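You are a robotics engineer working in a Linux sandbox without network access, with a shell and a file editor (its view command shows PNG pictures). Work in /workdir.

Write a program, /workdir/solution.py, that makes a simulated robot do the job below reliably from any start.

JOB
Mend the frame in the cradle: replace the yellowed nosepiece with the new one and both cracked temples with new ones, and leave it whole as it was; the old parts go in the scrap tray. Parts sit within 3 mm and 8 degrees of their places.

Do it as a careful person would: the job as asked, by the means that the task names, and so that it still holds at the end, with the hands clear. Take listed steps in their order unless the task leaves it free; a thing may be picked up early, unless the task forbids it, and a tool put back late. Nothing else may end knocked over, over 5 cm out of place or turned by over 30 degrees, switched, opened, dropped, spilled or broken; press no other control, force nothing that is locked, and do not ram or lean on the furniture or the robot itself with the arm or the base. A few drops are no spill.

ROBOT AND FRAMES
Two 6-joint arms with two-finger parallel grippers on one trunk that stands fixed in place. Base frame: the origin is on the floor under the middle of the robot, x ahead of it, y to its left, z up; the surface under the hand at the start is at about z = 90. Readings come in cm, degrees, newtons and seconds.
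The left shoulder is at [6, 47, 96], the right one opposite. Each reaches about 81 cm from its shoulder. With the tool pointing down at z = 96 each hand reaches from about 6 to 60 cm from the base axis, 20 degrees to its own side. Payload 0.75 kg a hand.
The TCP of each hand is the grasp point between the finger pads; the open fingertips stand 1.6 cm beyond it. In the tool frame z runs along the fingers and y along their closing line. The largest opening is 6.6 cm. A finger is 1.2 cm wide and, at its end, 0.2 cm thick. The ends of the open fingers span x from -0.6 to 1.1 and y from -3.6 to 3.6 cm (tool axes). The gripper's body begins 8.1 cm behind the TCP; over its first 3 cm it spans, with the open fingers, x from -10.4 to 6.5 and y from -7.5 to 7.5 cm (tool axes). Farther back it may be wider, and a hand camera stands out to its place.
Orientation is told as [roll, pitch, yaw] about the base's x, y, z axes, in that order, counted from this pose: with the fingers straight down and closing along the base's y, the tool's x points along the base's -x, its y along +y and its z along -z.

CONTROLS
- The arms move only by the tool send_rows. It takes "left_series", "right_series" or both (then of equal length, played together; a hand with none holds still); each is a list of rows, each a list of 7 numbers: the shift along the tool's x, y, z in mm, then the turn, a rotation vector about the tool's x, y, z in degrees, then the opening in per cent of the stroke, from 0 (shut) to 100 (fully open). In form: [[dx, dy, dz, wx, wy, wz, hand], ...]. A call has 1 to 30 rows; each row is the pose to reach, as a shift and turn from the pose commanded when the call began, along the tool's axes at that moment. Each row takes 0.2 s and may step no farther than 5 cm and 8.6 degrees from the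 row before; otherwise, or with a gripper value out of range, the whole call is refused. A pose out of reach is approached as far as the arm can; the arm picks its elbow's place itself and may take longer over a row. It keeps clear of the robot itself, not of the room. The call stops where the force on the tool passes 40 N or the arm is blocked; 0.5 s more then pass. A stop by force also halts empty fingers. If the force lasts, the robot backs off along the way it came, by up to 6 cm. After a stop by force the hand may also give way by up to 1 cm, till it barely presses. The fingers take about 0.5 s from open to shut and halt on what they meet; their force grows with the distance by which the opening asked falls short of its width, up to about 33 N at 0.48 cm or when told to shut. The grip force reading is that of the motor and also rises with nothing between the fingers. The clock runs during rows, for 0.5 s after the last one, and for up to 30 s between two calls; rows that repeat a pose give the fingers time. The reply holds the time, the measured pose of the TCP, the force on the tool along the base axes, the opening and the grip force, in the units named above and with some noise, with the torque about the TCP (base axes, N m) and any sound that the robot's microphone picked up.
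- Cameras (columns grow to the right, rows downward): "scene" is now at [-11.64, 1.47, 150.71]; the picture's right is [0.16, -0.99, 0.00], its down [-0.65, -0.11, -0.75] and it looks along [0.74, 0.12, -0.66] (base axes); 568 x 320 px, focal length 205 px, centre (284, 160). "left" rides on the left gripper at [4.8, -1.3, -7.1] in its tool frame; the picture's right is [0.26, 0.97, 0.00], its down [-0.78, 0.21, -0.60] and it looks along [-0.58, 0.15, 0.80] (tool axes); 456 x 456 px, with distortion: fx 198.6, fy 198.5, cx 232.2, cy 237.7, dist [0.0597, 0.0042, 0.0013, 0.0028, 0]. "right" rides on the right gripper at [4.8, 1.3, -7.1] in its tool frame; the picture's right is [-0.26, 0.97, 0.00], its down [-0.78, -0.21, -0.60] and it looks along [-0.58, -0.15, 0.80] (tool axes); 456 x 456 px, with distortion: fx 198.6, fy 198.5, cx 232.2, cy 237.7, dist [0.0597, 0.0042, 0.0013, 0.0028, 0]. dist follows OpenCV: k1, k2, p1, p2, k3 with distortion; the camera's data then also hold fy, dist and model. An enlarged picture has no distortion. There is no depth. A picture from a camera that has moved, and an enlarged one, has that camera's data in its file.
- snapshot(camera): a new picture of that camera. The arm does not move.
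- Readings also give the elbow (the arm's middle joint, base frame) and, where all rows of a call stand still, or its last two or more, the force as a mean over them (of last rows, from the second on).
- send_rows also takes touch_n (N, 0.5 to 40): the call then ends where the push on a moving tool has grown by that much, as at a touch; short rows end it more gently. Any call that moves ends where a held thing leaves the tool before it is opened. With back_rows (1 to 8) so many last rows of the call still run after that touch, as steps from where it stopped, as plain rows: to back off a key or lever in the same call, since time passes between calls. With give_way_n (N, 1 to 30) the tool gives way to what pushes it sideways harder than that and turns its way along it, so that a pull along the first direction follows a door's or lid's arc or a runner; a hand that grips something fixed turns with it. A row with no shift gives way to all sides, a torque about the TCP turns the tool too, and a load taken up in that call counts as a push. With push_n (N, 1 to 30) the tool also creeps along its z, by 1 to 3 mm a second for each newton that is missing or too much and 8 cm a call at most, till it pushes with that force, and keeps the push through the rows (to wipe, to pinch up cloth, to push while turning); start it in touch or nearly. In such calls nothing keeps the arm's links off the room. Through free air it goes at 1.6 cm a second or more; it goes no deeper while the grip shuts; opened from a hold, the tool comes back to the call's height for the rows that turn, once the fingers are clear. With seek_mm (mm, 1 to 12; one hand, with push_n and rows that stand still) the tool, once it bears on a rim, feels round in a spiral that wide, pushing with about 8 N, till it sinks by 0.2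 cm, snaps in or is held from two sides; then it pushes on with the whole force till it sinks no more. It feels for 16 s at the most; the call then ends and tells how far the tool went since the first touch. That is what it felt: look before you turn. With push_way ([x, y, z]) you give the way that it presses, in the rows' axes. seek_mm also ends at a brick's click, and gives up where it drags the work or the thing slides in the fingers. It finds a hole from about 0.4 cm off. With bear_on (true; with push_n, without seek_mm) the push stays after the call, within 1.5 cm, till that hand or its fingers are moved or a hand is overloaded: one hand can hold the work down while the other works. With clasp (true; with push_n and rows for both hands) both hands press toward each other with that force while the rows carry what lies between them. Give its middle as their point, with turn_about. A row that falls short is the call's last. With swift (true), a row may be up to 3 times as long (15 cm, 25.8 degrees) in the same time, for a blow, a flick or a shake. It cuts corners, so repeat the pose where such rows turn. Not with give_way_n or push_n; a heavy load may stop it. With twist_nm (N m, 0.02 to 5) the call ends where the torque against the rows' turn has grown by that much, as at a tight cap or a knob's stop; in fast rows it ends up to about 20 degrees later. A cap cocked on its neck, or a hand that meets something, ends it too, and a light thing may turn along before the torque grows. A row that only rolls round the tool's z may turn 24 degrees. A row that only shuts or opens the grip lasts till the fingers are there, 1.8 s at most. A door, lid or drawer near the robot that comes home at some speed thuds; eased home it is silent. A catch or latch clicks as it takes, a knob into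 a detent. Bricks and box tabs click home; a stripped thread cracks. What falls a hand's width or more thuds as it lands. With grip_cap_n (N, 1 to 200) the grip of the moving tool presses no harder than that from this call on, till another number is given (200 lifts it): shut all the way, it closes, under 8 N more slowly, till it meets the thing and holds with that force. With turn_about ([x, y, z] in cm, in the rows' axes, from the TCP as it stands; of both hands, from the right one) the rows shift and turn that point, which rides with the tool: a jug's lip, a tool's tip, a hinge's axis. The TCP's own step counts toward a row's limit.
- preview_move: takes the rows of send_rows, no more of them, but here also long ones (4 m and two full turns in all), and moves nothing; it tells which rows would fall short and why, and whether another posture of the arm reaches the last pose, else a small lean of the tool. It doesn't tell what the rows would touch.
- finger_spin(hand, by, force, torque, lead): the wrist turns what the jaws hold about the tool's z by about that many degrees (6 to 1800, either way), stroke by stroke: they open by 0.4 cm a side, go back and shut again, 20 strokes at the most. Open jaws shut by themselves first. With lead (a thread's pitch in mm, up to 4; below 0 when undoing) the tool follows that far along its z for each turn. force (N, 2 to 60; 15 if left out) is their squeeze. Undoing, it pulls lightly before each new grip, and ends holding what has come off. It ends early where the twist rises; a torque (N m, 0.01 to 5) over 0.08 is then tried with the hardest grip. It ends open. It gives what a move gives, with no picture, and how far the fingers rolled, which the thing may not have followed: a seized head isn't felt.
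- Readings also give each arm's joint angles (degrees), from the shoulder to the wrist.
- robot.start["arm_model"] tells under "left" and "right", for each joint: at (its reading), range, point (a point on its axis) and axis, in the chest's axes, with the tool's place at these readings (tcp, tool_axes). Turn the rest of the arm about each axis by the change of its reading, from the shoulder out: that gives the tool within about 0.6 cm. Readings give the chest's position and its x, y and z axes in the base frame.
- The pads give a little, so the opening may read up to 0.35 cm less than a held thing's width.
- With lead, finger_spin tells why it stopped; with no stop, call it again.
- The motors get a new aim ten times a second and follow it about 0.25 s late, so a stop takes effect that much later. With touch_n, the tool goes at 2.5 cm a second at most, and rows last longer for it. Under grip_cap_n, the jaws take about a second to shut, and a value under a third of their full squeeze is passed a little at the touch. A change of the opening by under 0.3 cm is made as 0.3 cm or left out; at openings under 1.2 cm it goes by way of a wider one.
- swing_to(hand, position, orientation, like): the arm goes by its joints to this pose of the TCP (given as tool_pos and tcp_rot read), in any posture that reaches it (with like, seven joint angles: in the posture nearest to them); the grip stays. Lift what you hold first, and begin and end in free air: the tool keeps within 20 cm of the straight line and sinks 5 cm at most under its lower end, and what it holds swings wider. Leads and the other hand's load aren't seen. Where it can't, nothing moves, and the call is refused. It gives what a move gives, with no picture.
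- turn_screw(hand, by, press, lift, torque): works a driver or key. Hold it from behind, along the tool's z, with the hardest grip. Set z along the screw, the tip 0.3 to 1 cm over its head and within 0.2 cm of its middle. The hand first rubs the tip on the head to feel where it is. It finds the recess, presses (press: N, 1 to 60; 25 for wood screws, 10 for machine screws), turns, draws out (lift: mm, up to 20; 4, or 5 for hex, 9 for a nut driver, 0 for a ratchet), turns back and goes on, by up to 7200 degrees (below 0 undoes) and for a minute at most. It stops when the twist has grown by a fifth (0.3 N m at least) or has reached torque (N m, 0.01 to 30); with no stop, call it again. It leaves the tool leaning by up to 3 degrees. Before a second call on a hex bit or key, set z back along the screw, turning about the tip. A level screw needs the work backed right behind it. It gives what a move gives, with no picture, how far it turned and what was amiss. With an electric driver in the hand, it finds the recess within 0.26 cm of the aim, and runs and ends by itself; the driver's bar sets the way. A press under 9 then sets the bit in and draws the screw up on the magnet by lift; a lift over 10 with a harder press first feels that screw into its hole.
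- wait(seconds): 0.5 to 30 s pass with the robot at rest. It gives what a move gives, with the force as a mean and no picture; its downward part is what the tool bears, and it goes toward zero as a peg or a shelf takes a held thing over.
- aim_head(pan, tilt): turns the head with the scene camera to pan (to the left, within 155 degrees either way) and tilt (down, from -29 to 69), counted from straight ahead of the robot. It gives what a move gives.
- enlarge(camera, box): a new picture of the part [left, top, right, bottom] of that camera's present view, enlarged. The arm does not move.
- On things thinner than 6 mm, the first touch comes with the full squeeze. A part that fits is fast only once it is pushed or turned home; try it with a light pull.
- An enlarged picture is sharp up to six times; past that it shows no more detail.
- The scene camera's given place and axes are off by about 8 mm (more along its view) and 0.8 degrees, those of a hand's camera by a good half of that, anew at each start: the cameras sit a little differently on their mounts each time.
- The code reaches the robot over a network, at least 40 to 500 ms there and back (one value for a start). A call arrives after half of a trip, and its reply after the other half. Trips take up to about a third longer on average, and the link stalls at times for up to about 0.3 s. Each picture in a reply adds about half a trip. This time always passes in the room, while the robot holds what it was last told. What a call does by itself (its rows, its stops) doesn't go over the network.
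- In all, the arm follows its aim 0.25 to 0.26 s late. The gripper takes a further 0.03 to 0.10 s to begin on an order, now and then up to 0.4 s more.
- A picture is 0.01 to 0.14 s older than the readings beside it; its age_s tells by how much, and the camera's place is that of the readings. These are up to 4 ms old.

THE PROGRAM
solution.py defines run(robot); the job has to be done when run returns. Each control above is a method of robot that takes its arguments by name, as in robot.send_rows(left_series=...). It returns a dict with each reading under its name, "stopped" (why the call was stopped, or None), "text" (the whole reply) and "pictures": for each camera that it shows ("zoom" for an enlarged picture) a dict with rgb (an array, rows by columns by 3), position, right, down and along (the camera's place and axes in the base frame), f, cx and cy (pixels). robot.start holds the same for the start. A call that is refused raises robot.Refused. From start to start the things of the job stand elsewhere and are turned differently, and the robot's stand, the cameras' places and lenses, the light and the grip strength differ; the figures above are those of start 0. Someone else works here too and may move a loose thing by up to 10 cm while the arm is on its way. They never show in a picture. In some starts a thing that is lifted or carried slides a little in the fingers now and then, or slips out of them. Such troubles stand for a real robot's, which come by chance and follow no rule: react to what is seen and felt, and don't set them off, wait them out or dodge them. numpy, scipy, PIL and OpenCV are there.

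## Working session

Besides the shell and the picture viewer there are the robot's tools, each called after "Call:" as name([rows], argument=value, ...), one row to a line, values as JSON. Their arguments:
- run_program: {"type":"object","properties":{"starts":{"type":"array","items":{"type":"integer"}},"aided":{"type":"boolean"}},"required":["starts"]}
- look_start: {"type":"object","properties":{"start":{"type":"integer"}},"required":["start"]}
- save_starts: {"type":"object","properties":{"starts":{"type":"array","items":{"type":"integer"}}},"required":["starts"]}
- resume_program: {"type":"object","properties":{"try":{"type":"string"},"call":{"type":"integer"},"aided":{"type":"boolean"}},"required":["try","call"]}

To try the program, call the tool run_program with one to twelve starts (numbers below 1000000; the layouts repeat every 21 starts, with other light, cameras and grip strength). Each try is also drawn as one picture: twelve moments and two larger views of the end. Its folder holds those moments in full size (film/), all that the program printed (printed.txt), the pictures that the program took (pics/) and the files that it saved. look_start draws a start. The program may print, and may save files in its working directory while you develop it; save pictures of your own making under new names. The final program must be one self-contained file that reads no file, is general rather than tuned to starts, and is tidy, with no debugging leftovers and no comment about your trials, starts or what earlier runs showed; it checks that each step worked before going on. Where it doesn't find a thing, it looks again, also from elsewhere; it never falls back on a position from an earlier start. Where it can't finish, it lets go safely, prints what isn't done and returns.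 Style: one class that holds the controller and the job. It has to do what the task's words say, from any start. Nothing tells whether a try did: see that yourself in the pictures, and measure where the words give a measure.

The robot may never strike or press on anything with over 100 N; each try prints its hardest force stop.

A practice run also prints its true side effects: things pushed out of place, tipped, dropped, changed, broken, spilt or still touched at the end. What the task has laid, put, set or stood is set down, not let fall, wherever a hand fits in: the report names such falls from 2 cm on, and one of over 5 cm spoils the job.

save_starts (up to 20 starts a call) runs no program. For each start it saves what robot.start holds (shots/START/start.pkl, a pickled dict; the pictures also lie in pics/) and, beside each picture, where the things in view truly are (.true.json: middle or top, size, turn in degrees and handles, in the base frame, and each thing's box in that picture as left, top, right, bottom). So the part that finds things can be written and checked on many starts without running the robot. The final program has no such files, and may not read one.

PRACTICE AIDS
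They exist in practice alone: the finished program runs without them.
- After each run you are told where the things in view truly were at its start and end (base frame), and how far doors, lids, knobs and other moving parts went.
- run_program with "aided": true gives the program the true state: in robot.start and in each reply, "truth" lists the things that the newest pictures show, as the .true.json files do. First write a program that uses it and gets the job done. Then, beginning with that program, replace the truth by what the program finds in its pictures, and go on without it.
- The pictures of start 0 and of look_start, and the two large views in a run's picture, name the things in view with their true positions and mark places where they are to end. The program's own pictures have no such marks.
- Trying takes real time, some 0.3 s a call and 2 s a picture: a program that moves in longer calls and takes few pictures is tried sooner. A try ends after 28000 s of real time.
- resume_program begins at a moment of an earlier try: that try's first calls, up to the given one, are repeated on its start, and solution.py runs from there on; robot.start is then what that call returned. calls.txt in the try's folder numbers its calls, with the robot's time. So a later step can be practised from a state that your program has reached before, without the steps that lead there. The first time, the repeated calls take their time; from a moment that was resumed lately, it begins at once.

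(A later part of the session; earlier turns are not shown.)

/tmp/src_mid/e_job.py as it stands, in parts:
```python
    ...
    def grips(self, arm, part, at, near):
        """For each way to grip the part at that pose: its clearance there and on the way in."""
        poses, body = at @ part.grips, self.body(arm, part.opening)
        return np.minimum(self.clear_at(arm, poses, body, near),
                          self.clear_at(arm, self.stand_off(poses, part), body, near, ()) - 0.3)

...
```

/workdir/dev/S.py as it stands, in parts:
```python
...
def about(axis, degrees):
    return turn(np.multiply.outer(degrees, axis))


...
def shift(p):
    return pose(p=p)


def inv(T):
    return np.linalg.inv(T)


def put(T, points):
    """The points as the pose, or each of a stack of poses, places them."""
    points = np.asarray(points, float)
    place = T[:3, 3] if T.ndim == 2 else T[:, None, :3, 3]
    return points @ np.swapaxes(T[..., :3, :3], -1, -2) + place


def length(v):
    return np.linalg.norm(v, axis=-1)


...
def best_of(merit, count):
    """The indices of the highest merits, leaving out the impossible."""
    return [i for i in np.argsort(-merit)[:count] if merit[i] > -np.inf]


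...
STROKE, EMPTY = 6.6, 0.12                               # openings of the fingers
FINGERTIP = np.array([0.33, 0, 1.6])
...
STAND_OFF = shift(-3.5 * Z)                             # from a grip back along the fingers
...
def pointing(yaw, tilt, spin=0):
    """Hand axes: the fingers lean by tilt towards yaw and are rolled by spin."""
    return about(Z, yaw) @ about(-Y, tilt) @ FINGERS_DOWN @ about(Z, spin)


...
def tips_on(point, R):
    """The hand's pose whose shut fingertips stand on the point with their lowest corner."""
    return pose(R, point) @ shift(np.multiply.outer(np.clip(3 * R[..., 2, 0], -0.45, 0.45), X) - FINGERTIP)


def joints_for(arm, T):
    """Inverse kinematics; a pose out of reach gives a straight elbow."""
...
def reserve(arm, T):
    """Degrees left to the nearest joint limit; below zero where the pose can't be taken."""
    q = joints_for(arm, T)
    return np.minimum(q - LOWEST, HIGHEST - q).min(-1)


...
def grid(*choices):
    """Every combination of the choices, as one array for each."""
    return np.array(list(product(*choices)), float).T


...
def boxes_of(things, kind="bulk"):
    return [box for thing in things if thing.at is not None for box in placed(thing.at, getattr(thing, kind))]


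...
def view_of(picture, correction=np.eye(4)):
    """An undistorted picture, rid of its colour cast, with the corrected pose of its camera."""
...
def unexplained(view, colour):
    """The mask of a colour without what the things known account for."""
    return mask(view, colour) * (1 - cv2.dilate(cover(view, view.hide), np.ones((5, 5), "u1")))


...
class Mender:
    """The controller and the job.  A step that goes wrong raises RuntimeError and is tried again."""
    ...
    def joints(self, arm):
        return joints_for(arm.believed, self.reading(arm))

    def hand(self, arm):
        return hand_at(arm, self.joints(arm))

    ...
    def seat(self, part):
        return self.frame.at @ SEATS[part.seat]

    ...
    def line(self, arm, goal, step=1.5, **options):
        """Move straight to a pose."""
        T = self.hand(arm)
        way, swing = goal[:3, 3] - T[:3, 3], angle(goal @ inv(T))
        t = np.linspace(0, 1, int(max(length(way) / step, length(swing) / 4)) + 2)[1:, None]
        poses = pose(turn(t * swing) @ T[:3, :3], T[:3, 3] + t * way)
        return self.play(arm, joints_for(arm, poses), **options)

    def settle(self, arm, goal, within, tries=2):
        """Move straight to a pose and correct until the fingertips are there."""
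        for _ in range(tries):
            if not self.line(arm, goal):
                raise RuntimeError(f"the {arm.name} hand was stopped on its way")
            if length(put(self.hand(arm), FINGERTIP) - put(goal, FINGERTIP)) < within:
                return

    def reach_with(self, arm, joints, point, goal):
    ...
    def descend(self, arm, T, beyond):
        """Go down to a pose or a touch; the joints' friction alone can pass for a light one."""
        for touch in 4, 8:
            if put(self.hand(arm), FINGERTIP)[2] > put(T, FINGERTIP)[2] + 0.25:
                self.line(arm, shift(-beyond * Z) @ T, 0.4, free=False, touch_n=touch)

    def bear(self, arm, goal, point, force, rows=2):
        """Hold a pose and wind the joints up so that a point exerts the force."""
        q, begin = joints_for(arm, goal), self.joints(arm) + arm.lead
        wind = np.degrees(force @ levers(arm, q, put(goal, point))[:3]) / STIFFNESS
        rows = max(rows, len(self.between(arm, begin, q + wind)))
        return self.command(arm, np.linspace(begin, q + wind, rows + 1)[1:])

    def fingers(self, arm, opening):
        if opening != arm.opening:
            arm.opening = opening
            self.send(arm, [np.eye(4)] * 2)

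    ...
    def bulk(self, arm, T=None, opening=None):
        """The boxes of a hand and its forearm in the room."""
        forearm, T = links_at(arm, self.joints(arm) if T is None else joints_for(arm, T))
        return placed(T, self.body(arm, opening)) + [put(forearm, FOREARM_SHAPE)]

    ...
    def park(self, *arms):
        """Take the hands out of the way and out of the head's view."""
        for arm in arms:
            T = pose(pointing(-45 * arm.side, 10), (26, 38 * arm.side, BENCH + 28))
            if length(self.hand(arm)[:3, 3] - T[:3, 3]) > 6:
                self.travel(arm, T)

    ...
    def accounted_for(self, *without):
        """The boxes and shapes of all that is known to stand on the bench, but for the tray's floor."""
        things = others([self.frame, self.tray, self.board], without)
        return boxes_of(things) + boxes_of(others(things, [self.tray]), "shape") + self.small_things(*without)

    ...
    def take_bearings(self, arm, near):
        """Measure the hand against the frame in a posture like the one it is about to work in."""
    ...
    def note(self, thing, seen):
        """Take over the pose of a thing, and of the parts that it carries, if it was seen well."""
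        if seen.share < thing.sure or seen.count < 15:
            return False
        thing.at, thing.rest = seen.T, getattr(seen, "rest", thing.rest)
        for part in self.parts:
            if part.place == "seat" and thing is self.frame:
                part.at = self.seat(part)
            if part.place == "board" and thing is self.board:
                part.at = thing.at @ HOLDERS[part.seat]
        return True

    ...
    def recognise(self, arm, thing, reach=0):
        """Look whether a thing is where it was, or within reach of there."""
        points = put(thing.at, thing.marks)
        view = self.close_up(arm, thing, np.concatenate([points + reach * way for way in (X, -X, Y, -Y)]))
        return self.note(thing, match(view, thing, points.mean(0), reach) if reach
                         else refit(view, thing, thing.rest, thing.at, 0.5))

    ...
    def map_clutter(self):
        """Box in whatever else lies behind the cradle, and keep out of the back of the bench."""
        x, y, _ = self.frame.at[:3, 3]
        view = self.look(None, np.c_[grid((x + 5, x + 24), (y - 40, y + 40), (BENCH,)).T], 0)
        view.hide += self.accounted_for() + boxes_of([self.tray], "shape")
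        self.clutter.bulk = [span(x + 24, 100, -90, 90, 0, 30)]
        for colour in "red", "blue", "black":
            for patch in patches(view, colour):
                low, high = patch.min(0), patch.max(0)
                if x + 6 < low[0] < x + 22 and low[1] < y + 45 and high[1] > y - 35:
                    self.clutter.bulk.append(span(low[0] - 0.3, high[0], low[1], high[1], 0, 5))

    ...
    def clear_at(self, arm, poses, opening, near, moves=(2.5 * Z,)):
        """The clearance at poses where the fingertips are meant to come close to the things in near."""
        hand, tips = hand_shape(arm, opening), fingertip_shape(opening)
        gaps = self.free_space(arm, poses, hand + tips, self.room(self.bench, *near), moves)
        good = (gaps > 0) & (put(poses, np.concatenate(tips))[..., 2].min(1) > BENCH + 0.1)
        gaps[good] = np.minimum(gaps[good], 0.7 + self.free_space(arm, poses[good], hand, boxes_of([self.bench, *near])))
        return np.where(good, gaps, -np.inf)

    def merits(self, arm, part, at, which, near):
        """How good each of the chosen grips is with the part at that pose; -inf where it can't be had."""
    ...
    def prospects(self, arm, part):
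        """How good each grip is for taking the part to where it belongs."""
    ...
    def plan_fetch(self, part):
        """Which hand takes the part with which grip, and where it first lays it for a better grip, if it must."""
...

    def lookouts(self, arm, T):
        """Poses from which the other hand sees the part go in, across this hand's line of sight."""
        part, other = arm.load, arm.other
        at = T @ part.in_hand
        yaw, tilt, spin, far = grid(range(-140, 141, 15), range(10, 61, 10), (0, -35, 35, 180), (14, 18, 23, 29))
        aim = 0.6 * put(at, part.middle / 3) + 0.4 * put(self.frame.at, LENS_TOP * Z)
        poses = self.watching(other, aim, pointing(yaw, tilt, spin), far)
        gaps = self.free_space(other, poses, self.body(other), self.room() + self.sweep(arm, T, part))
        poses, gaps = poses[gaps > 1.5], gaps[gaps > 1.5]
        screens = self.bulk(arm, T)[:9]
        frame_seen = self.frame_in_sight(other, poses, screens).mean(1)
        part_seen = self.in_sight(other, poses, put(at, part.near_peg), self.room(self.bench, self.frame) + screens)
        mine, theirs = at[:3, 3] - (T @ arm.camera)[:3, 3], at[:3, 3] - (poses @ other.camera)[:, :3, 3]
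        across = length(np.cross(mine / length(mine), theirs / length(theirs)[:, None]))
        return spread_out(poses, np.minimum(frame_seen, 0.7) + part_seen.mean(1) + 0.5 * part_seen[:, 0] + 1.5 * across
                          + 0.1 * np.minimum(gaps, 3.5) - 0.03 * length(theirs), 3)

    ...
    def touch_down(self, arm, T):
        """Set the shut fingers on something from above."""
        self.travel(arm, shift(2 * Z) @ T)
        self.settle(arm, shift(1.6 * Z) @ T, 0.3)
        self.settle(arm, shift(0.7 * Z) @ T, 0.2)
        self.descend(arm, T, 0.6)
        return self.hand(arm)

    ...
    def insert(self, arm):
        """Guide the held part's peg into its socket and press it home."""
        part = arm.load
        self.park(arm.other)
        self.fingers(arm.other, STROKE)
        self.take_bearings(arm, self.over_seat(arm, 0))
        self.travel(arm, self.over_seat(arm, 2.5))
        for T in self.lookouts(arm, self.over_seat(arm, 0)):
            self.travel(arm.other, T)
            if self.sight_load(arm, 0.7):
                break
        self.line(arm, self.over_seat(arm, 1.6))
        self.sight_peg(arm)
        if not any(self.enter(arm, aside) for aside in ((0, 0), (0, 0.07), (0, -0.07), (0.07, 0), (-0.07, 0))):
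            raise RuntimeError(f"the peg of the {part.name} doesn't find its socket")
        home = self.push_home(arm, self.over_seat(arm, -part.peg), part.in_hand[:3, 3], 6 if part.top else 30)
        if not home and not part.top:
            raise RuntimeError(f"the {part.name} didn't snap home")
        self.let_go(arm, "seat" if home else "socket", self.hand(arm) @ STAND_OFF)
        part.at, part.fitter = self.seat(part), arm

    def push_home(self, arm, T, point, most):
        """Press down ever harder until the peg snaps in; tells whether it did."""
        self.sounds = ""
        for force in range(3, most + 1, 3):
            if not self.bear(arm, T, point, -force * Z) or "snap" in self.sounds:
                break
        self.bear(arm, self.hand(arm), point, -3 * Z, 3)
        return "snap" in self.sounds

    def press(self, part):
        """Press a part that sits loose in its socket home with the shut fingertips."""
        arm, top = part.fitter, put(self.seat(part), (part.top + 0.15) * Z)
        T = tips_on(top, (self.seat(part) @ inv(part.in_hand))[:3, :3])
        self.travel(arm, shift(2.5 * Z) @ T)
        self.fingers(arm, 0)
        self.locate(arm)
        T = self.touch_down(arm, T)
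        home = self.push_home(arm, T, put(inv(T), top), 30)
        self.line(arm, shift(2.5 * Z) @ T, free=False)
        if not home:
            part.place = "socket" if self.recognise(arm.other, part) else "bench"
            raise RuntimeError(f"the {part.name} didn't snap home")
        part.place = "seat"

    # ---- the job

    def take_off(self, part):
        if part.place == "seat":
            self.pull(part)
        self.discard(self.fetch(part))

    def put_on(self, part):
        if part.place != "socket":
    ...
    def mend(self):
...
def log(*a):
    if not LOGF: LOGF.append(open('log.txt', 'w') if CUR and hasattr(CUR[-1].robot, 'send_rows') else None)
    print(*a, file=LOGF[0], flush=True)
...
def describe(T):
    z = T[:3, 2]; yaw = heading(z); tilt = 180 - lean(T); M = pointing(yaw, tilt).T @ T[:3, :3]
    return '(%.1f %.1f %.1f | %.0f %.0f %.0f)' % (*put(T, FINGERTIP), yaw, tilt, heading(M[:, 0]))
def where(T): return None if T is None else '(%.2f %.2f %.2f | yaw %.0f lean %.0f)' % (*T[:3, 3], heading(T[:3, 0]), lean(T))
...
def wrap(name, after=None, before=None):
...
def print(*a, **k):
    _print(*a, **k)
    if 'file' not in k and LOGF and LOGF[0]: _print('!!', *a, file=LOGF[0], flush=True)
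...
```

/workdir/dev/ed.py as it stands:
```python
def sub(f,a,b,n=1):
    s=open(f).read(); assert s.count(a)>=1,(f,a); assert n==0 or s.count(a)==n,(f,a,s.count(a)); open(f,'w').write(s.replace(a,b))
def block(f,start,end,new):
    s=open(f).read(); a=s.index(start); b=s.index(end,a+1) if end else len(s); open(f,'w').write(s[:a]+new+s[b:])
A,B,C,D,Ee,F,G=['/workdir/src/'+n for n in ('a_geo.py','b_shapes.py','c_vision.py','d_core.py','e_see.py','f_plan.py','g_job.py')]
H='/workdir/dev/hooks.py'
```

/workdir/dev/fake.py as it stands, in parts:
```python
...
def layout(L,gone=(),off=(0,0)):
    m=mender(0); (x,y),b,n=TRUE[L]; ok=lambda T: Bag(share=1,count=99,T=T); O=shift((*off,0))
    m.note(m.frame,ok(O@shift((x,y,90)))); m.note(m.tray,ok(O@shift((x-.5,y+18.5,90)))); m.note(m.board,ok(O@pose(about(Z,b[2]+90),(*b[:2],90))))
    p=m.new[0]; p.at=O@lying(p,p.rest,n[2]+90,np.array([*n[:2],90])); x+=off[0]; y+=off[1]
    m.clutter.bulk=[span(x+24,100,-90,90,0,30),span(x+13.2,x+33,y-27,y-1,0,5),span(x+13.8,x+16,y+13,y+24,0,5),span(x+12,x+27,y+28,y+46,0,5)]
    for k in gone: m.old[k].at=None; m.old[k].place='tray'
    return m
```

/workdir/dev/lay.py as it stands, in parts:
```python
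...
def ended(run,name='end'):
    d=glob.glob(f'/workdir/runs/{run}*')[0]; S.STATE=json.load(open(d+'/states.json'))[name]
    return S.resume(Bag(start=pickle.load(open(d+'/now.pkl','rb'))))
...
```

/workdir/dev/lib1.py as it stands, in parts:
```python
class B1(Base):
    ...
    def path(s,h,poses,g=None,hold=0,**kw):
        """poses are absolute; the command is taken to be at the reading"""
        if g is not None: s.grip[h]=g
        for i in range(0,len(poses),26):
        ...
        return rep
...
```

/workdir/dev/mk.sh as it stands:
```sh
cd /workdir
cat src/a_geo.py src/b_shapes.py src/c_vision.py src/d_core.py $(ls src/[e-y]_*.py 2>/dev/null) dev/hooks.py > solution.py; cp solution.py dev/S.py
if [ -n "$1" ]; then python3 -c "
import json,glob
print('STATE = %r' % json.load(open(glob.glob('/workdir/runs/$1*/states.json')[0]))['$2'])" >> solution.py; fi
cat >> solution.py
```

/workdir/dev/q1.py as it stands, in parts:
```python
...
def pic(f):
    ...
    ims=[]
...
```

Call:
resume_program(try="038_start63", call=192)

```text
start 63: the program ran to its end; ended at 419 s after 18 calls; force stops 0; side effects: mend nose is still touched; picture: runs/039_start63/film.png
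truly, at the start (base frame, cm): glasses front middle [40.0, -1.0, 91.8], turned -90.0 degrees; new nosepiece middle [49.3, -25.4, 90.6], turned 81.0 degrees; new temple middle [39.6, -15.3, 97.9], turned -103.0 degrees; new temple middle [38.5, -19.9, 97.9], turned -103.0 degrees; yellowed nosepiece middle [40.1, -1.0, 92.6], turned -90.0 degrees; cracked temple middle [39.9, 5.3, 98.9], turned -90.0 degrees; cracked temple middle [39.9, -7.4, 98.9], turned -90.0 degrees; scrap tray top [39.5, 17.5, 90.4], turned -90.0 degrees; spares board middle [35.6, -16.8, 91.7], turned -103.0 degrees; scrap tray middle [39.5, 17.5, 91.7], turned -90.0 degrees; blue round glasses left temple middle [55.4, -14.5, 92.9], turned to 0.0 degrees (shut 85.0, open 0.0); optical screwdriver middle [54.7, 17.4, 90.5], turned -84.0 degrees; glasses middle [62.0, -22.0, 92.5], turned 0.0 degrees; right bench top drawer middle [41.6, -2.0, 77.3], slid to -0.0 (shut 0.0, open 29.0); job tray middle [62.0, -14.0, 92.1], turned 0.0 degrees; nose pad pliers middle [64.7, 8.1, 90.5], turned 80.0 degrees
truly, at the end (base frame, cm): glasses front middle [40.0, -1.0, 91.8], turned -90.0 degrees; new nosepiece middle [40.1, -1.0, 92.7], turned -90.0 degrees; new temple middle [39.6, -15.3, 97.9], turned -103.0 degrees; new temple middle [38.5, -19.9, 97.9], turned -103.0 degrees; yellowed nosepiece middle [39.4, 17.5, 91.4], turned -108.0 degrees; cracked temple middle [39.6, 17.0, 90.6], turned 77.0 degrees; cracked temple middle [39.4, 19.4, 90.9], turned -140.0 degrees; scrap tray top [39.5, 17.5, 90.4], turned -90.0 degrees; spares board middle [35.6, -16.8, 91.7], turned -103.0 degrees; right bench top drawer middle [41.6, -2.0, 77.3], slid to -0.0 (shut 0.0, open 29.0); blue round glasses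 left temple middle [55.4, -14.5, 92.9], turned to 0.0 degrees (shut 85.0, open 0.0); scrap tray middle [39.5, 17.5, 91.7], turned -90.0 degrees; job tray middle [62.0, -14.0, 92.1], turned 0.0 degrees; optical screwdriver middle [54.7, 17.4, 90.5], turned -84.0 degrees; nose pad pliers middle [64.7, 8.1, 90.5], turned 80.0 degrees; nose pad pliers arm middle [66.7, 7.4, 90.5], turned to -0.0 degrees (shut 0.0, open 25.0)
truly, parts that move: blue round glasses left temple turns from 85 (shut) to 0 (open) degrees: 0 at the start, 0 to 0 on the way, 0 at the end; right bench top drawer slides from 0 (shut) to 290 (open) mm: -0 at the start, -0 to -0 on the way, -0 at the end; black glasses case lid turns from 0 (shut) to 105 (open) degrees: -0 at the start, -0 to -0 on the way, -0 at the end; right bench third drawer slides from 0 (shut) to 290 (open) mm: 0 at the start, 0 to 0 on the way, 0 at the end; nose pad pliers arm turns from 0 (shut) to 25 (open) degrees: -0 at the start, -0 to -0 on the way, -0 at the end; blue round glasses right temple turns from 85 (shut) to 0 (open) degrees: 0 at the start, 0 to 0 on the way, 0 at the end
seat (39.34 -2.75 92.29 | yaw -1 lean 0) T (39.2 -2.7 93.6 | -151 4 -146) reserve -15.634654287360355 -15.634654287360355
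travel 193 [-1.41 -1.47  0.62] [ 54.21  57.05  17.02  -2.53 108.42  57.18] [ 0.18  0.65 -0.28 -0.1   0.16 -0.1 ]
locate 195 [-1.38 -1.42  0.53] [ 54.22  56.43  18.5   -2.51 107.57  57.23] [ 0.18  0.65 -0.28 -0.1   0.16 -0.1 ]
t2 196 [-1.22 -1.38  1.39] [ 54.08  55.82  17.93  -2.4  107.62  57.2 ] [-0.15  0.65 -0.28 -0.1   0.16 -0.07]
s1 198 [-1.11 -1.25  2.34] [ 54.1   56.29  15.03  -2.49 108.84  57.32] [ 0.24  0.65 -0.28 -0.08  0.16 -0.19]
s2 200 [-0.83 -0.94  0.04] [ 54.07  58.44  15.4   -2.52 107.36  57.47] [ 0.24  0.65 -0.28 -0.1   0.16 -0.2 ]
desc 202 [-0.83 -0.94  0.04] [ 54.07  58.44  15.4   -2.52 107.36  57.47] [ 0.24  0.65 -0.28 -0.1   0.16 -0.2 ]
bear 205 [-0.85 -0.96  0.  ] [ 54.04  57.79  16.78  -2.42 106.69  57.4 ] [ 0.03  1.16 -1.16 -0.12  0.67  0.08]
bear 208 [-0.97 -1.09 -0.07] [ 54.04  58.82  14.89  -2.36 108.18  57.46] [ 0.03  0.63  0.94 -0.21 -0.83  0.02]
```

```bash
cd /workdir; cat dev/lay.py; cat dev/fake.py | head -60; sed -n '1,25p' runs/038_start78/log.txt | cut -c1-150; grep -n "note.*nosep" runs/038_start78/log.txt
```

```text
import sys,json,glob; sys.path.insert(0,'/workdir/dev')
from S import *
import S
def things(s):
    T={}
    for f in glob.glob(f'/workdir/shots/{s}/pics/*.true.json'):
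        for t in json.load(open(f))['things']:
            if 'centre' in t and not any(u['centre']==t['centre'] for u in T.get(t['name'],[])): T.setdefault(t['name'],[]).append(t)
    return T
def ended(run,name='end'):
    d=glob.glob(f'/workdir/runs/{run}*')[0]; S.STATE=json.load(open(d+'/states.json'))[name]
    return S.resume(Bag(start=pickle.load(open(d+'/now.pkl','rb'))))
def mender(s,stage=0):
    T=things(s); m=Mender(Bag(start=pickle.load(open(f'/workdir/shots/{s}/start.pkl','rb')))); m.T=T
    x,y=T['glasses front'][0]['centre'][:2]; ok=lambda T: Bag(share=1,count=99,T=T); N=Mender.note
    S.log=lambda *a:None
    m.note(m.frame,ok(shift((x,y,90)))); m.note(m.tray,ok(shift((x-.5,y+18.5,90))))
    if 'spares board' in T: b=T['spares board'][0]; m.note(m.board,ok(pose(about(Z,b['yaw']+90),(*b['centre'][:2],90))))
    if 'new nosepiece' in T:
        b=T['new nosepiece'][0]; n=m.new[0]; n.at=lying(n,n.rest,b['yaw']+90,np.array(b['centre']))
    m.clutter.bulk=[span(x+24,100,-90,90,0,30),span(x+13.2,x+33,y-27,y-1,0,5),span(x+13.8,x+16,y+13,y+24,0,5),span(x+12,x+27,y+28,y+46,0,5)]
    for p in m.old[:stage]: p.at=None; p.place='tray'
    for a in m.arms:
        P=pose(pointing(-45*a.side,10),(26,38*a.side,118)); m.now[a.name+'_tool_pos']=P[:3,3]; m.now[a.name+'_tcp_rot']=Rotation.from_matrix(P[:3,:3]@FINGERS_DOWN).as_euler('xyz',degrees=True)
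    return m
from lay import *
from q1 import pic
TRUE={0:((40,-1),(35.6,-16.8,-103),(49.3,-25.4,81)),1:((40,-1),(34.7,-22,-79),(50.3,-10.8,49)),2:((40,19),(41.2,-.4,-82),(46.6,27.6,0)),3:((40,-1),(43.5,-20.3,-94),(29,-25.9,-151)),
4:((40,19),(40.5,2.5,-81),(29.2,7.8,122)),5:((40,-1),(39.9,-21.9,-94),(30,-17,85)),6:((45,19),(41,2.5,-84),(35.3,17.3,-32)),7:((40,19),(35,.6,-90),(41.5,-6.3,78)),
8:((40,9),(39.3,-10.7,-79),(47.4,13.5,-134)),9:((40,-1),(35.5,-21.6,-80),(47.8,-2.7,50)),10:((40,-1),(40.9,-19.9,-78),(28.2,-1.5,-15)),11:((40,-1),(36.5,-19.2,-97),(48.1,-14.2,-94)),
12:((45,-6),(42.6,-25.7,-78),(35,-13.7,-80)),13:((40,-1),(42,-17.7,-70),(28.6,-4.8,22)),14:((40,19),(40.9,1.8,-76),(29.4,-.3,-87)),15:((40,-1),(35.9,-17.9,-83),(50.2,-11.6,72)),
16:((40,-1),(37.3,-19.7,-69),(46.8,-8.9,-175)),17:((40,14),(37.8,-8.2,-89),(46,4.2,-70)),18:((40,19),(37.7,3.5,-97),(35.1,-7.8,-107)),19:((40,9),(36.4,-12,-98),(49.5,4.2,10))}
class Fake:
    Refused=ValueError
    def __init__(s,start):
        d=glob.glob(f'/workdir/runs/02[78]_start{start}')[0]; fs=sorted(f[:-4] for f in glob.glob(d+'/pics/*.png'))
        s.scene=pic([f for f in fs if 'scene' in f][-1]); z=[pic(f) for f in fs if 'zoom' in f]; s.n=0
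        s.start={**pickle.load(open(d+'/now.pkl','rb')),'pictures':{'scene':s.scene}}
        f=s.scene['f']*6; s.f=f; s.c=(np.array([s.scene['cx'],s.scene['cy']])+.5)*6-.5
        M=np.zeros((1920,3408,3),'u1')
        for p in [s.scene]+z:
            k=f/p['f']; A=np.array([[k,0,s.c[0]-k*p['cx']],[0,k,s.c[1]-k*p['cy']]])
            W=cv2.warpAffine(p['rgb'],A,(3408,1920),flags=cv2.INTER_CUBIC); m=np.zeros(p['rgb'].shape[:2],'u1'); m[3:-3,3:-3]=1; m=cv2.warpAffine(m,A,(3408,1920),flags=cv2.INTER_NEAREST)
            M[m>0]=W[m>0]
        s.M=M
    def enlarge(s,camera,box):
        s.n+=1; l,t,r,b=[6*v for v in box]; k=568/(r-l); h=int(round((b-t)*k)); im=cv2.resize(s.M[t:b,l:r],(568,h),interpolation=cv2.INTER_AREA)
        return {'text':'','pictures':{'zoom':{**s.scene,'rgb':im,'f':s.f*k,'cx':(s.c[0]-l+.5)*k-.5,'cy':(s.c[1]-t+.5)*k-.5}}}
def layout(L,gone=(),off=(0,0)):
    m=mender(0); (x,y),b,n=TRUE[L]; ok=lambda T: Bag(share=1,count=99,T=T); O=shift((*off,0))
    m.note(m.frame,ok(O@shift((x,y,90)))); m.note(m.tray,ok(O@shift((x-.5,y+18.5,90)))); m.note(m.board,ok(O@pose(about(Z,b[2]+90),(*b[:2],90))))
    p=m.new[0]; p.at=O@lying(p,p.rest,n[2]+90,np.array([*n[:2],90])); x+=off[0]; y+=off[1]
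    m.clutter.bulk=[span(x+24,100,-90,90,0,30),span(x+13.2,x+33,y-27,y-1,0,5),span(x+13.8,x+16,y+13,y+24,0,5),span(x+12,x+27,y+28,y+46,0,5)]
    for k in gone: m.old[k].at=None; m.old[k].place='tray'
    return m
  calibrate left (0.95, 158) [ 0.42 -0.03 -0.56] [ 0.02  0.01 -0.07]
  calibrate right (0.96, 149) [-0.36  0.22  0.07] [-0.14  0.15  0.24]
  travel 3 left (26.0 38.0 116.4 | -45 10 0)
  travel 4 right (26.0 -38.0 116.4 | 45 10 -0)
  note 9 frame True 0.74 219 (40.04 -1.62 90.00 | yaw -1 lean 0)
  note 11 spares board True 0.89 142 (35.74 -18.17 90.00 | yaw 7 lean 0)
  note 13 scrap tray True 0.93 169 (39.76 16.56 90.00 | yaw -1 lean 0)
  note 15 new nosepiece True 1.00 36 (49.48 -11.90 90.52 | yaw 159 lean 20)
  travel 17 left (23.7 1.8 99.8 | -15 60 0)
  locate 18 left True (0.76, 163) [-0.99 -1.49  0.21]
  travel 19 left (26.0 38.0 116.4 | -45 10 0)
  travel 20 right (23.3 -0.7 99.8 | 0 60 0)
  locate 21 right True (0.64, 185) [ 1.15 -1.76  0.19]
  travel 22 right (26.0 -38.0 116.4 | 45 10 -0)
MARK survey22 call 22 t 38.2 cpu 3
PULL cracked left temple left (40.9 4.1 98.3 | -91 70 0) hold (40.7 2.6 91.9 | 12 53 2) lever 1.2 gap 1.2 score 1.4
  travel 24 right (36.0 1.5 95.4 | 12 53 2)
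  locate 25 right True (0.91, 299) [-0.    0.11 -0.07]
  travel 26 right (40.7 2.6 93.9 | 12 53 2)
   >> 31 stopped in row 4 (right hand): the force on the tool changed by as much as was asked; the commanded pose now lies on the row's line, as far a
   >> 32 stopped in row 3 (right hand): the force on the tool changed by as much as was asked; the commanded pose now lies on the row's line, as far a
    bear 33 right -10 [ 0.01 -0.11 -0.06] [-0.7, -3.5, 11.9]
  travel 35 left (45.0 9.2 101.4 | -91 55 0)
  locate 36 left True (0.71, 257) [ 0.25 -0.08  0.6 ]
  travel 37 left (40.9 7.4 99.5 | -91 70 0)
8:  note 15 new nosepiece True 1.00 36 (49.48 -11.90 90.52 | yaw 159 lean 20)
99:  note 135 new nosepiece True 0.97 35 (49.48 -11.89 90.52 | yaw 158 lean 20)
103:  note 141 new nosepiece True 0.97 35 (49.48 -11.89 90.52 | yaw 158 lean 20)
110:  note 148 new nosepiece True 1.00 35 (49.47 -11.90 90.52 | yaw 158 lean 20)
114:  note 153 new nosepiece True 0.97 35 (49.48 -11.89 90.52 | yaw 158 lean 20)
```

```bash
cd /workdir/dev; bash mk.sh </dev/null; cat r3.py; cat > t1.py <<'E'
from fake import *
m=ended('038_start78'); p=m.new[0]
for b in m.clutter.bulk: print(b.min(0),b.max(0))
for a in m.arms:
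    print(a.name,a.error,a.shoulder)
    P=p.at@p.grips; r=reserve(a,P); r2=reserve(a,shift(2.5*Z)@P); r3=reserve(a,P@STAND_OFF)
    ok=(np.minimum(r,r2)>1)
    print('reach',(r>1).sum(),ok.sum(),(ok&(r3>1)).sum())
    me=m.merits(a,p,p.at,slice(None),[]); print('merit',(me>-9).sum(), me.max())
    g=m.clear_at(a,P,p.opening,[p]); 
    for i in np.where(ok)[0][:0]: print(i,describe(P[i]),g[i])
    for i in best_of(me,5): print(i,describe(P[i]),me[i])
    e=m.prospects(a,p); print('prospects',(e>-9).sum(),e.max())
E
python3 t1.py
```

```text
from fake import *
for L in map(int,sys.argv[1:]):
    m=layout(L,(0,1,2)); n,r,l=m.new; out='%d'%L
    def d(p):
        q=m.plan_fetch(p)
        if q.score<-99: return ' %s NONE'%p.seat
        T=p.grips[q.grip]; k=describe(T).split('|')
        return ' | %s %s h%s %s %.1f%s'%(p.seat,q.arm.name[0],k[0].split()[-1],k[1][:-1],q.score,' aside' if q.spot is not None else '')
    out+=d(n); n.at=m.seat(n); n.place='seat'
    e=(m.ease(r,l),m.ease(l,r)); out+='  ease %.1f %.1f'%e
    for p in ((l,r) if e[1]>e[0]+.5 else (r,l)): out+=d(p); p.at=m.seat(p); p.place='seat'
    print(out,flush=True)
[ 64.04 -90.     0.  ] [100.  90.  30.]
[53.66 15.06  0.  ] [55.77 21.11  5.  ]
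[ 52.77 -28.26   0.  ] [75.75 -2.75  5.  ]
[61.71  0.43  0.  ] [68.3   8.74  5.  ]
[ 51.46 -18.26   0.  ] [ 53.52 -10.45   5.  ]
[52.33 26.42  0.  ] [66.4  44.76  5.  ]
[ 46.66 -38.71   0.  ] [ 70.52 -30.03   5.  ]
[ 57.81 -26.6    0.  ] [ 72.51 -13.41   5.  ]
left [-0.91  0.02 -0.34  1.97 -1.17  1.09] [ 5.77 46.52 95.79]
reach 2 2 2
merit 0 -inf
prospects 37 2.0
right [-0.92 -0.08  0.08  1.24  2.86 -0.12] [  6.54 -47.24  96.19]
reach 248 242 233
merit 0 -inf
prospects 46 2.0
```

```bash
cd /workdir/dev; ls ../runs/038_start78/pics | head -24 | grep png | tr '\n' ' '; cat > t2.py <<'E'
from fake import *
m=ended('038_start78','survey22')
v=view_of(pic('/workdir/runs/038_start78/pics/016_zoom')); v.hide=m.accounted_for()+boxes_of([m.tray],'shape')
im=np.clip(v.image,0,255).astype('u1'); o=im.copy()
o[...,0]=255*unexplained(v,'red'); o[...,1]=255*unexplained(v,'black'); o[...,2]=255*unexplained(v,'blue')
Image.fromarray(np.concatenate([im,o])).resize((1136,1280)).crop((300,0,1136,1280)).save('/tmp/m.png')
E
python3 t2.py
```

```text
000_left.png 000_right.png 000_scene.png 001_zoom.png 002_zoom.png 007_scene.png 008_zoom.png 009_zoom.png 010_zoom.png 011_zoom.png 012_zoom.png 013_zoom.png 
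```

View /tmp/m.png

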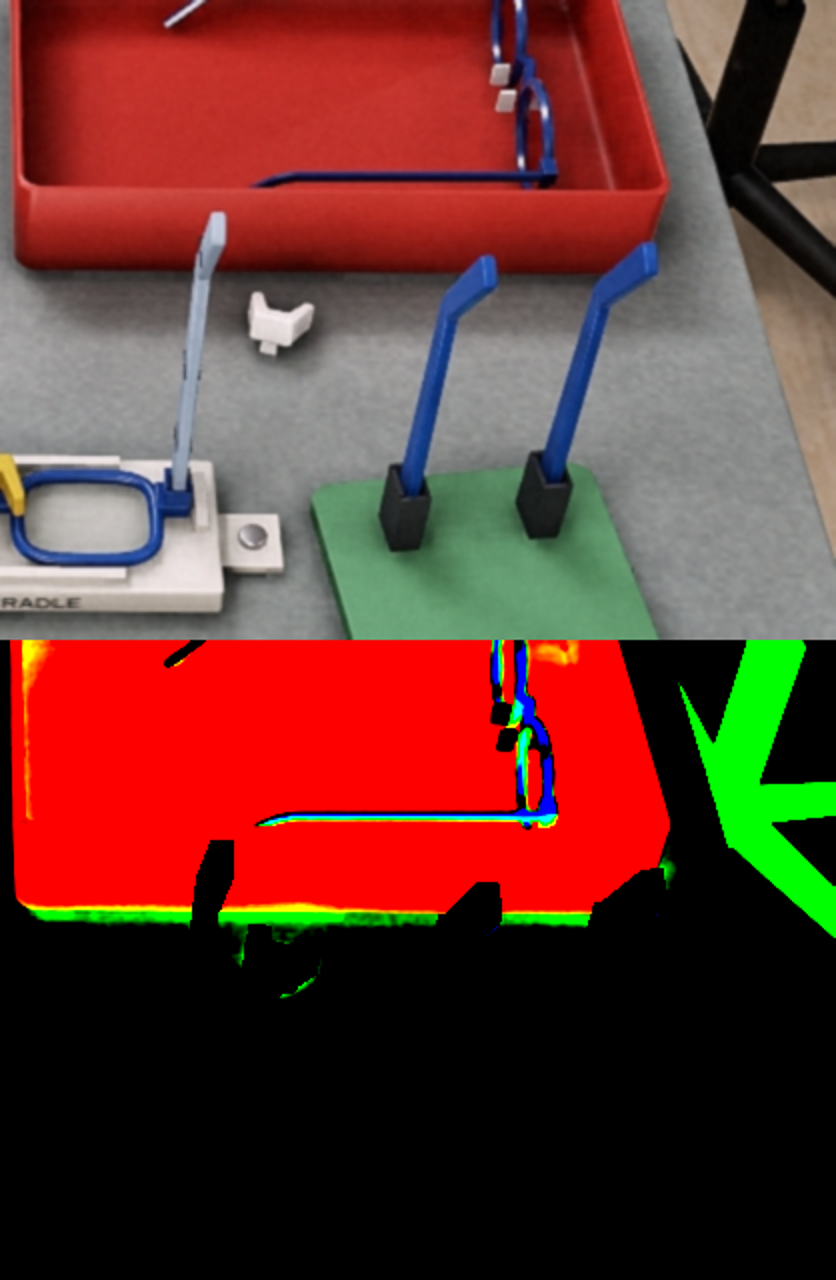

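```bash
cd /workdir; grep -n -E "note|FETCH" runs/038_start70/log.txt | cut -c1-150| sed -n '1,22p'; echo; grep -n -E "note" runs/038_start72/log.txt | cut -c1-150| head -12; grep -h -E "note.*(tray|board|nosepiece) False" runs/0[23]*/log.txt | wc -l
```

```text
5:  note 9 frame True 0.73 267 (41.22 18.90 90.00 | yaw 0 lean 0)
6:  note 11 spares board True 0.95 164 (36.16 0.19 90.00 | yaw 0 lean 0)
7:  note 13 scrap tray True 0.89 181 (40.68 37.65 90.00 | yaw -0 lean 0)
8:  note 15 new nosepiece True 0.94 44 (42.06 -6.74 90.52 | yaw 169 lean 20)
37:  note 55 scrap tray True 0.82 120 (40.46 37.70 90.00 | yaw -1 lean 0)
62:  note 93 scrap tray True 0.86 142 (40.41 37.69 90.00 | yaw -1 lean 0)
91:  note 132 scrap tray True 0.88 140 (40.41 37.69 90.00 | yaw -1 lean 0)
97:  note 140 new nosepiece True 0.92 44 (42.06 -6.69 90.52 | yaw 167 lean 20)
98:FETCH new nosepiece right 398 (42.7 -7.4 90.6 | 77 32 0) spot (32.40 15.34 90.52 | yaw 150 lean 20) score 1.4
100:  note 143 new nosepiece True 0.81 139 (41.87 -6.53 90.56 | yaw 168 lean 20)
101:FETCH new nosepiece right 398 (42.5 -7.2 90.6 | 79 32 0) spot (32.40 15.34 90.52 | yaw 150 lean 20) score 1.3
103:  note 145 new nosepiece False 0.39 111 (41.94 -6.41 90.61 | yaw 166 lean 20)
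104:FETCH new nosepiece right 406 (42.5 -7.2 90.6 | 78 40 0) spot (32.40 15.34 90.52 | yaw 150 lean 20) score 1.2
106:  note 147 new nosepiece True 0.77 134 (41.83 -6.51 90.73 | yaw 168 lean 20)
107:FETCH new nosepiece right 406 (42.5 -7.2 90.8 | 79 40 0) spot (32.40 15.34 90.52 | yaw 150 lean 20) score 1.2
109:  note 149 new nosepiece True 0.74 179 (41.70 -6.26 90.61 | yaw 168 lean 21)
118:  note 163 new nosepiece True 0.90 52 (32.21 15.27 90.52 | yaw 149 lean 20)
119:FETCH new nosepiece left 78 (32.8 14.9 90.6 | 149 12 -180) spot None score 4.0
121:  note 165 new nosepiece True 0.84 143 (32.46 15.22 90.52 | yaw 149 lean 20)
122:FETCH new nosepiece left 84 (33.1 14.9 90.5 | 146 4 177) spot None score 3.9
124:  note 167 new nosepiece True 0.73 181 (32.48 15.14 90.50 | yaw 150 lean 20)
165:FETCH new left temple left 600 (40.6 2.1 97.2 | -90 54 -0) spot None score 1.8

5:  note 9 frame True 0.76 230 (38.38 -0.21 90.00 | yaw 0 lean 0)
6:  note 11 spares board True 0.94 153 (34.07 -20.40 90.00 | yaw 11 lean 0)
7:  note 13 scrap tray True 0.86 158 (37.84 17.85 90.00 | yaw 0 lean 0)
8:  note 15 new nosepiece True 0.91 39 (45.96 -1.77 90.52 | yaw 146 lean 20)
36:  note 51 scrap tray True 0.76 134 (37.88 17.90 90.00 | yaw 0 lean 0)
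63:  note 89 scrap tray False 0.47 40 (37.77 18.16 90.00 | yaw 2 lean 0)
64:  note 90 scrap tray True 0.94 161 (38.13 18.33 89.97 | yaw 0 lean 0)
95:  note 131 scrap tray True 0.56 78 (37.67 18.04 90.00 | yaw 1 lean 0)
100:  note 137 new nosepiece True 0.93 39 (45.96 -1.75 90.52 | yaw 146 lean 20)
103:  note 140 new nosepiece True 0.76 128 (46.56 -1.77 90.64 | yaw 143 lean 20)
106:  note 143 new nosepiece True 0.71 165 (46.34 -1.81 90.59 | yaw 142 lean 20)
115:  note 156 new nosepiece True 0.94 47 (31.17 0.29 90.52 | yaw 31 lean 20)
53
```

```bash
cd /workdir; cp -r src dev/src_038; python3 - <<'E'
import sys; sys.path.insert(0,'dev')
from ed import *
block(G,'    def press(self, part):','    # ---- the job','''    def press(self, part):
        """Press a part that sits loose in its socket home with the shut fingertips."""
        arm, T = self.plan_press(part)
        self.park(arm.other)
        self.take_bearings(arm, T)
        self.fingers(arm, 0)
        T = self.touch_down(arm, T)
        home = self.push_home(arm, T, FINGERTIP, 30)
        self.line(arm, shift(2.5 * Z) @ T, free=False)
        if not home:
            self.fingers(arm, STROKE)
            self.take_bearings(arm, T)
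            part.place = "socket" if self.recognise(arm, part) else "bench"
            raise RuntimeError(f"the {part.name} didn't snap home")
        part.place = "seat"

''')
sub(G,"home = self.push_home(arm, T, FINGERTIP, 30)","home = self.push_home(arm, T, put(inv(T), put(part.at, part.top * Z)), 30)")
sub(G,"part.at, part.fitter = self.seat(part), arm","part.at = self.seat(part)")
sub(G,'''            if not self.bear(arm, T, point, -force * Z) or "snap" in self.sounds:
                break
''','''            stopped = not self.bear(arm, T, point, -force * Z)
            if stopped or "snap" in self.sounds or put(self.hand(arm), point)[2] < put(T, point)[2] - 0.8:
                break
''')
sub(G,'''        self.settle(arm, shift(0.7 * Z) @ T, 0.2)
        self.descend(arm, T, 0.6)''','''        self.settle(arm, shift(0.7 * Z) @ T, 0.2, 3)
        self.descend(arm, T, 0.6)''')
sub(D,'''            if length(put(self.hand(arm), FINGERTIP) - put(goal, FINGERTIP)) < within:
                return
''','''            miss = length(put(self.hand(arm), FINGERTIP) - put(goal, FINGERTIP))
            if miss < within:
                return
        if miss > within + 0.5:
            raise RuntimeError(f"the {arm.name} hand doesn't get to its place")
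''')
sub(F,'''    def lookouts(self, arm, T):''','''    def plan_press(self, part):
        """The hand, and its pose, that sets the shut fingertips across the top of a part in its socket."""
        pitch, bank, yaw = grid(range(-50, 51, 10), range(-40, 41, 10), (-20, 0, 20, 160, 180, 200))
        poses = part.at @ tips_on((part.top + 0.15) * Z, about(Y, pitch) @ about(X, bank) @ pointing(yaw, 0))
        plans = []
        for arm in self.arms:
            gaps = self.clear_at(arm, poses, 0, [self.frame, part])
            merit = (np.minimum(gaps, 2) - 0.02 * np.abs(pitch) - 0.01 * np.abs(bank) - 0.01 * np.abs((yaw + 90) % 180 - 90)
                     - 0.05 * np.maximum(15 - reserve(arm, shift(2.5 * Z) @ poses), 0)
                     - 0.02 * length(poses[:, :3, 3] - self.hand(arm)[:3, 3]) - 0.002 * np.abs(joints_for(arm, poses) - self.joints(arm)).max(1))
            plans += [(merit[i], arm, poses[i]) for i in best_of(np.where(gaps > 0.5, merit, -np.inf), 1)]
        if not plans:
            raise RuntimeError(f"there is no way to press the {part.name} home")
        return max(plans, key=lambda plan: plan[0])[1:]

    def lookouts(self, arm, T):''')
sub(Ee,'''                if x + 6 < low[0] < x + 22 and low[1] < y + 45 and high[1] > y - 35:
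''','''                shadow = colour == "black" and min(cv2.minAreaRect(patch[:, :2].astype("f4"))[1]) < 3
                if x + 6 < low[0] < x + 22 and low[1] < y + 45 and high[1] > y - 35 and not shadow:
''')
open(H,'a').write('''wrap('plan_press', lambda m, r, part: log('PRESS', r[0].name, describe(r[1]), 'reserve %.0f' % reserve(r[0], shift(2.5 * Z) @ r[1])))
wrap('touch_down', lambda m, r, a, T: log('  touch', m.ncall, put(r, FINGERTIP) - put(T, FINGERTIP)))
wrap('map_clutter', lambda m, r: log('  clutter', [(*b.min(0)[:2].round().astype(int).tolist(), *b.max(0)[:2].round().astype(int).tolist()) for b in m.clutter.bulk]))
''')
E
bash dev/mk.sh </dev/null; cd dev; cat > t3.py <<'E'
from fake import *
for L in (0,1,2,6,8,12,17,19):
    m=layout(L,(0,1,2)); n=m.new[0]; n.at=m.seat(n); n.place='socket'
    out=str(L)
    for a in m.arms:
        arms=m.arms; m.arms=[a]
        try: r=m.plan_press(n); out+=' | %s %s res %.0f'%(a.name,describe(r[1]),reserve(a,shift(2.5*Z)@r[1]))
        except RuntimeError as e: out+=' | none'
        m.arms=arms
    print(out)
m=ended('038_start78'); del m.clutter.bulk[4]; q=m.plan_fetch(m.new[0]); print(q.score,q.arm.name,describe(m.new[0].at@m.new[0].grips[q.grip]),where(q.spot))
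E
python3 t3.py
```

```text
0 | left (40.8 -1.0 93.6 | -90 20 -90) res 22 | right (40.8 -1.0 93.6 | 90 20 90) res 29
1 | left (40.8 -1.0 93.6 | -90 20 -90) res 22 | right (40.8 -1.0 93.6 | 90 20 90) res 29
2 | left (40.8 19.0 93.6 | 0 0 0) res 39 | right (41.1 19.0 93.8 | 53 54 -143) res 11
6 | left (45.8 19.0 93.6 | 0 0 0) res 34 | right (46.1 18.9 93.8 | 48 61 -132) res 3
8 | left (40.8 9.0 93.6 | 0 0 0) res 29 | right (41.2 9.0 93.6 | 73 31 71) res 14
12 | left (45.8 -6.0 93.6 | -90 40 -90) res 15 | right (45.8 -6.0 93.6 | 90 10 -90) res 16
17 | left (40.8 14.0 93.6 | 0 0 0) res 35 | right (41.2 14.0 93.7 | 68 44 60) res 18
19 | left (40.8 9.0 93.6 | 0 0 0) res 29 | right (41.2 9.0 93.6 | 73 31 71) res 14
1.3047895812988282 right (50.2 -12.2 90.6 | -22 12 180) (32.97 -5.53 90.52 | yaw 0 lean 20)
```

```bash
cd /workdir; bash dev/mk.sh <<'E'
def test(robot): Mender(robot).mend()
E
```

```text
(no output)
```

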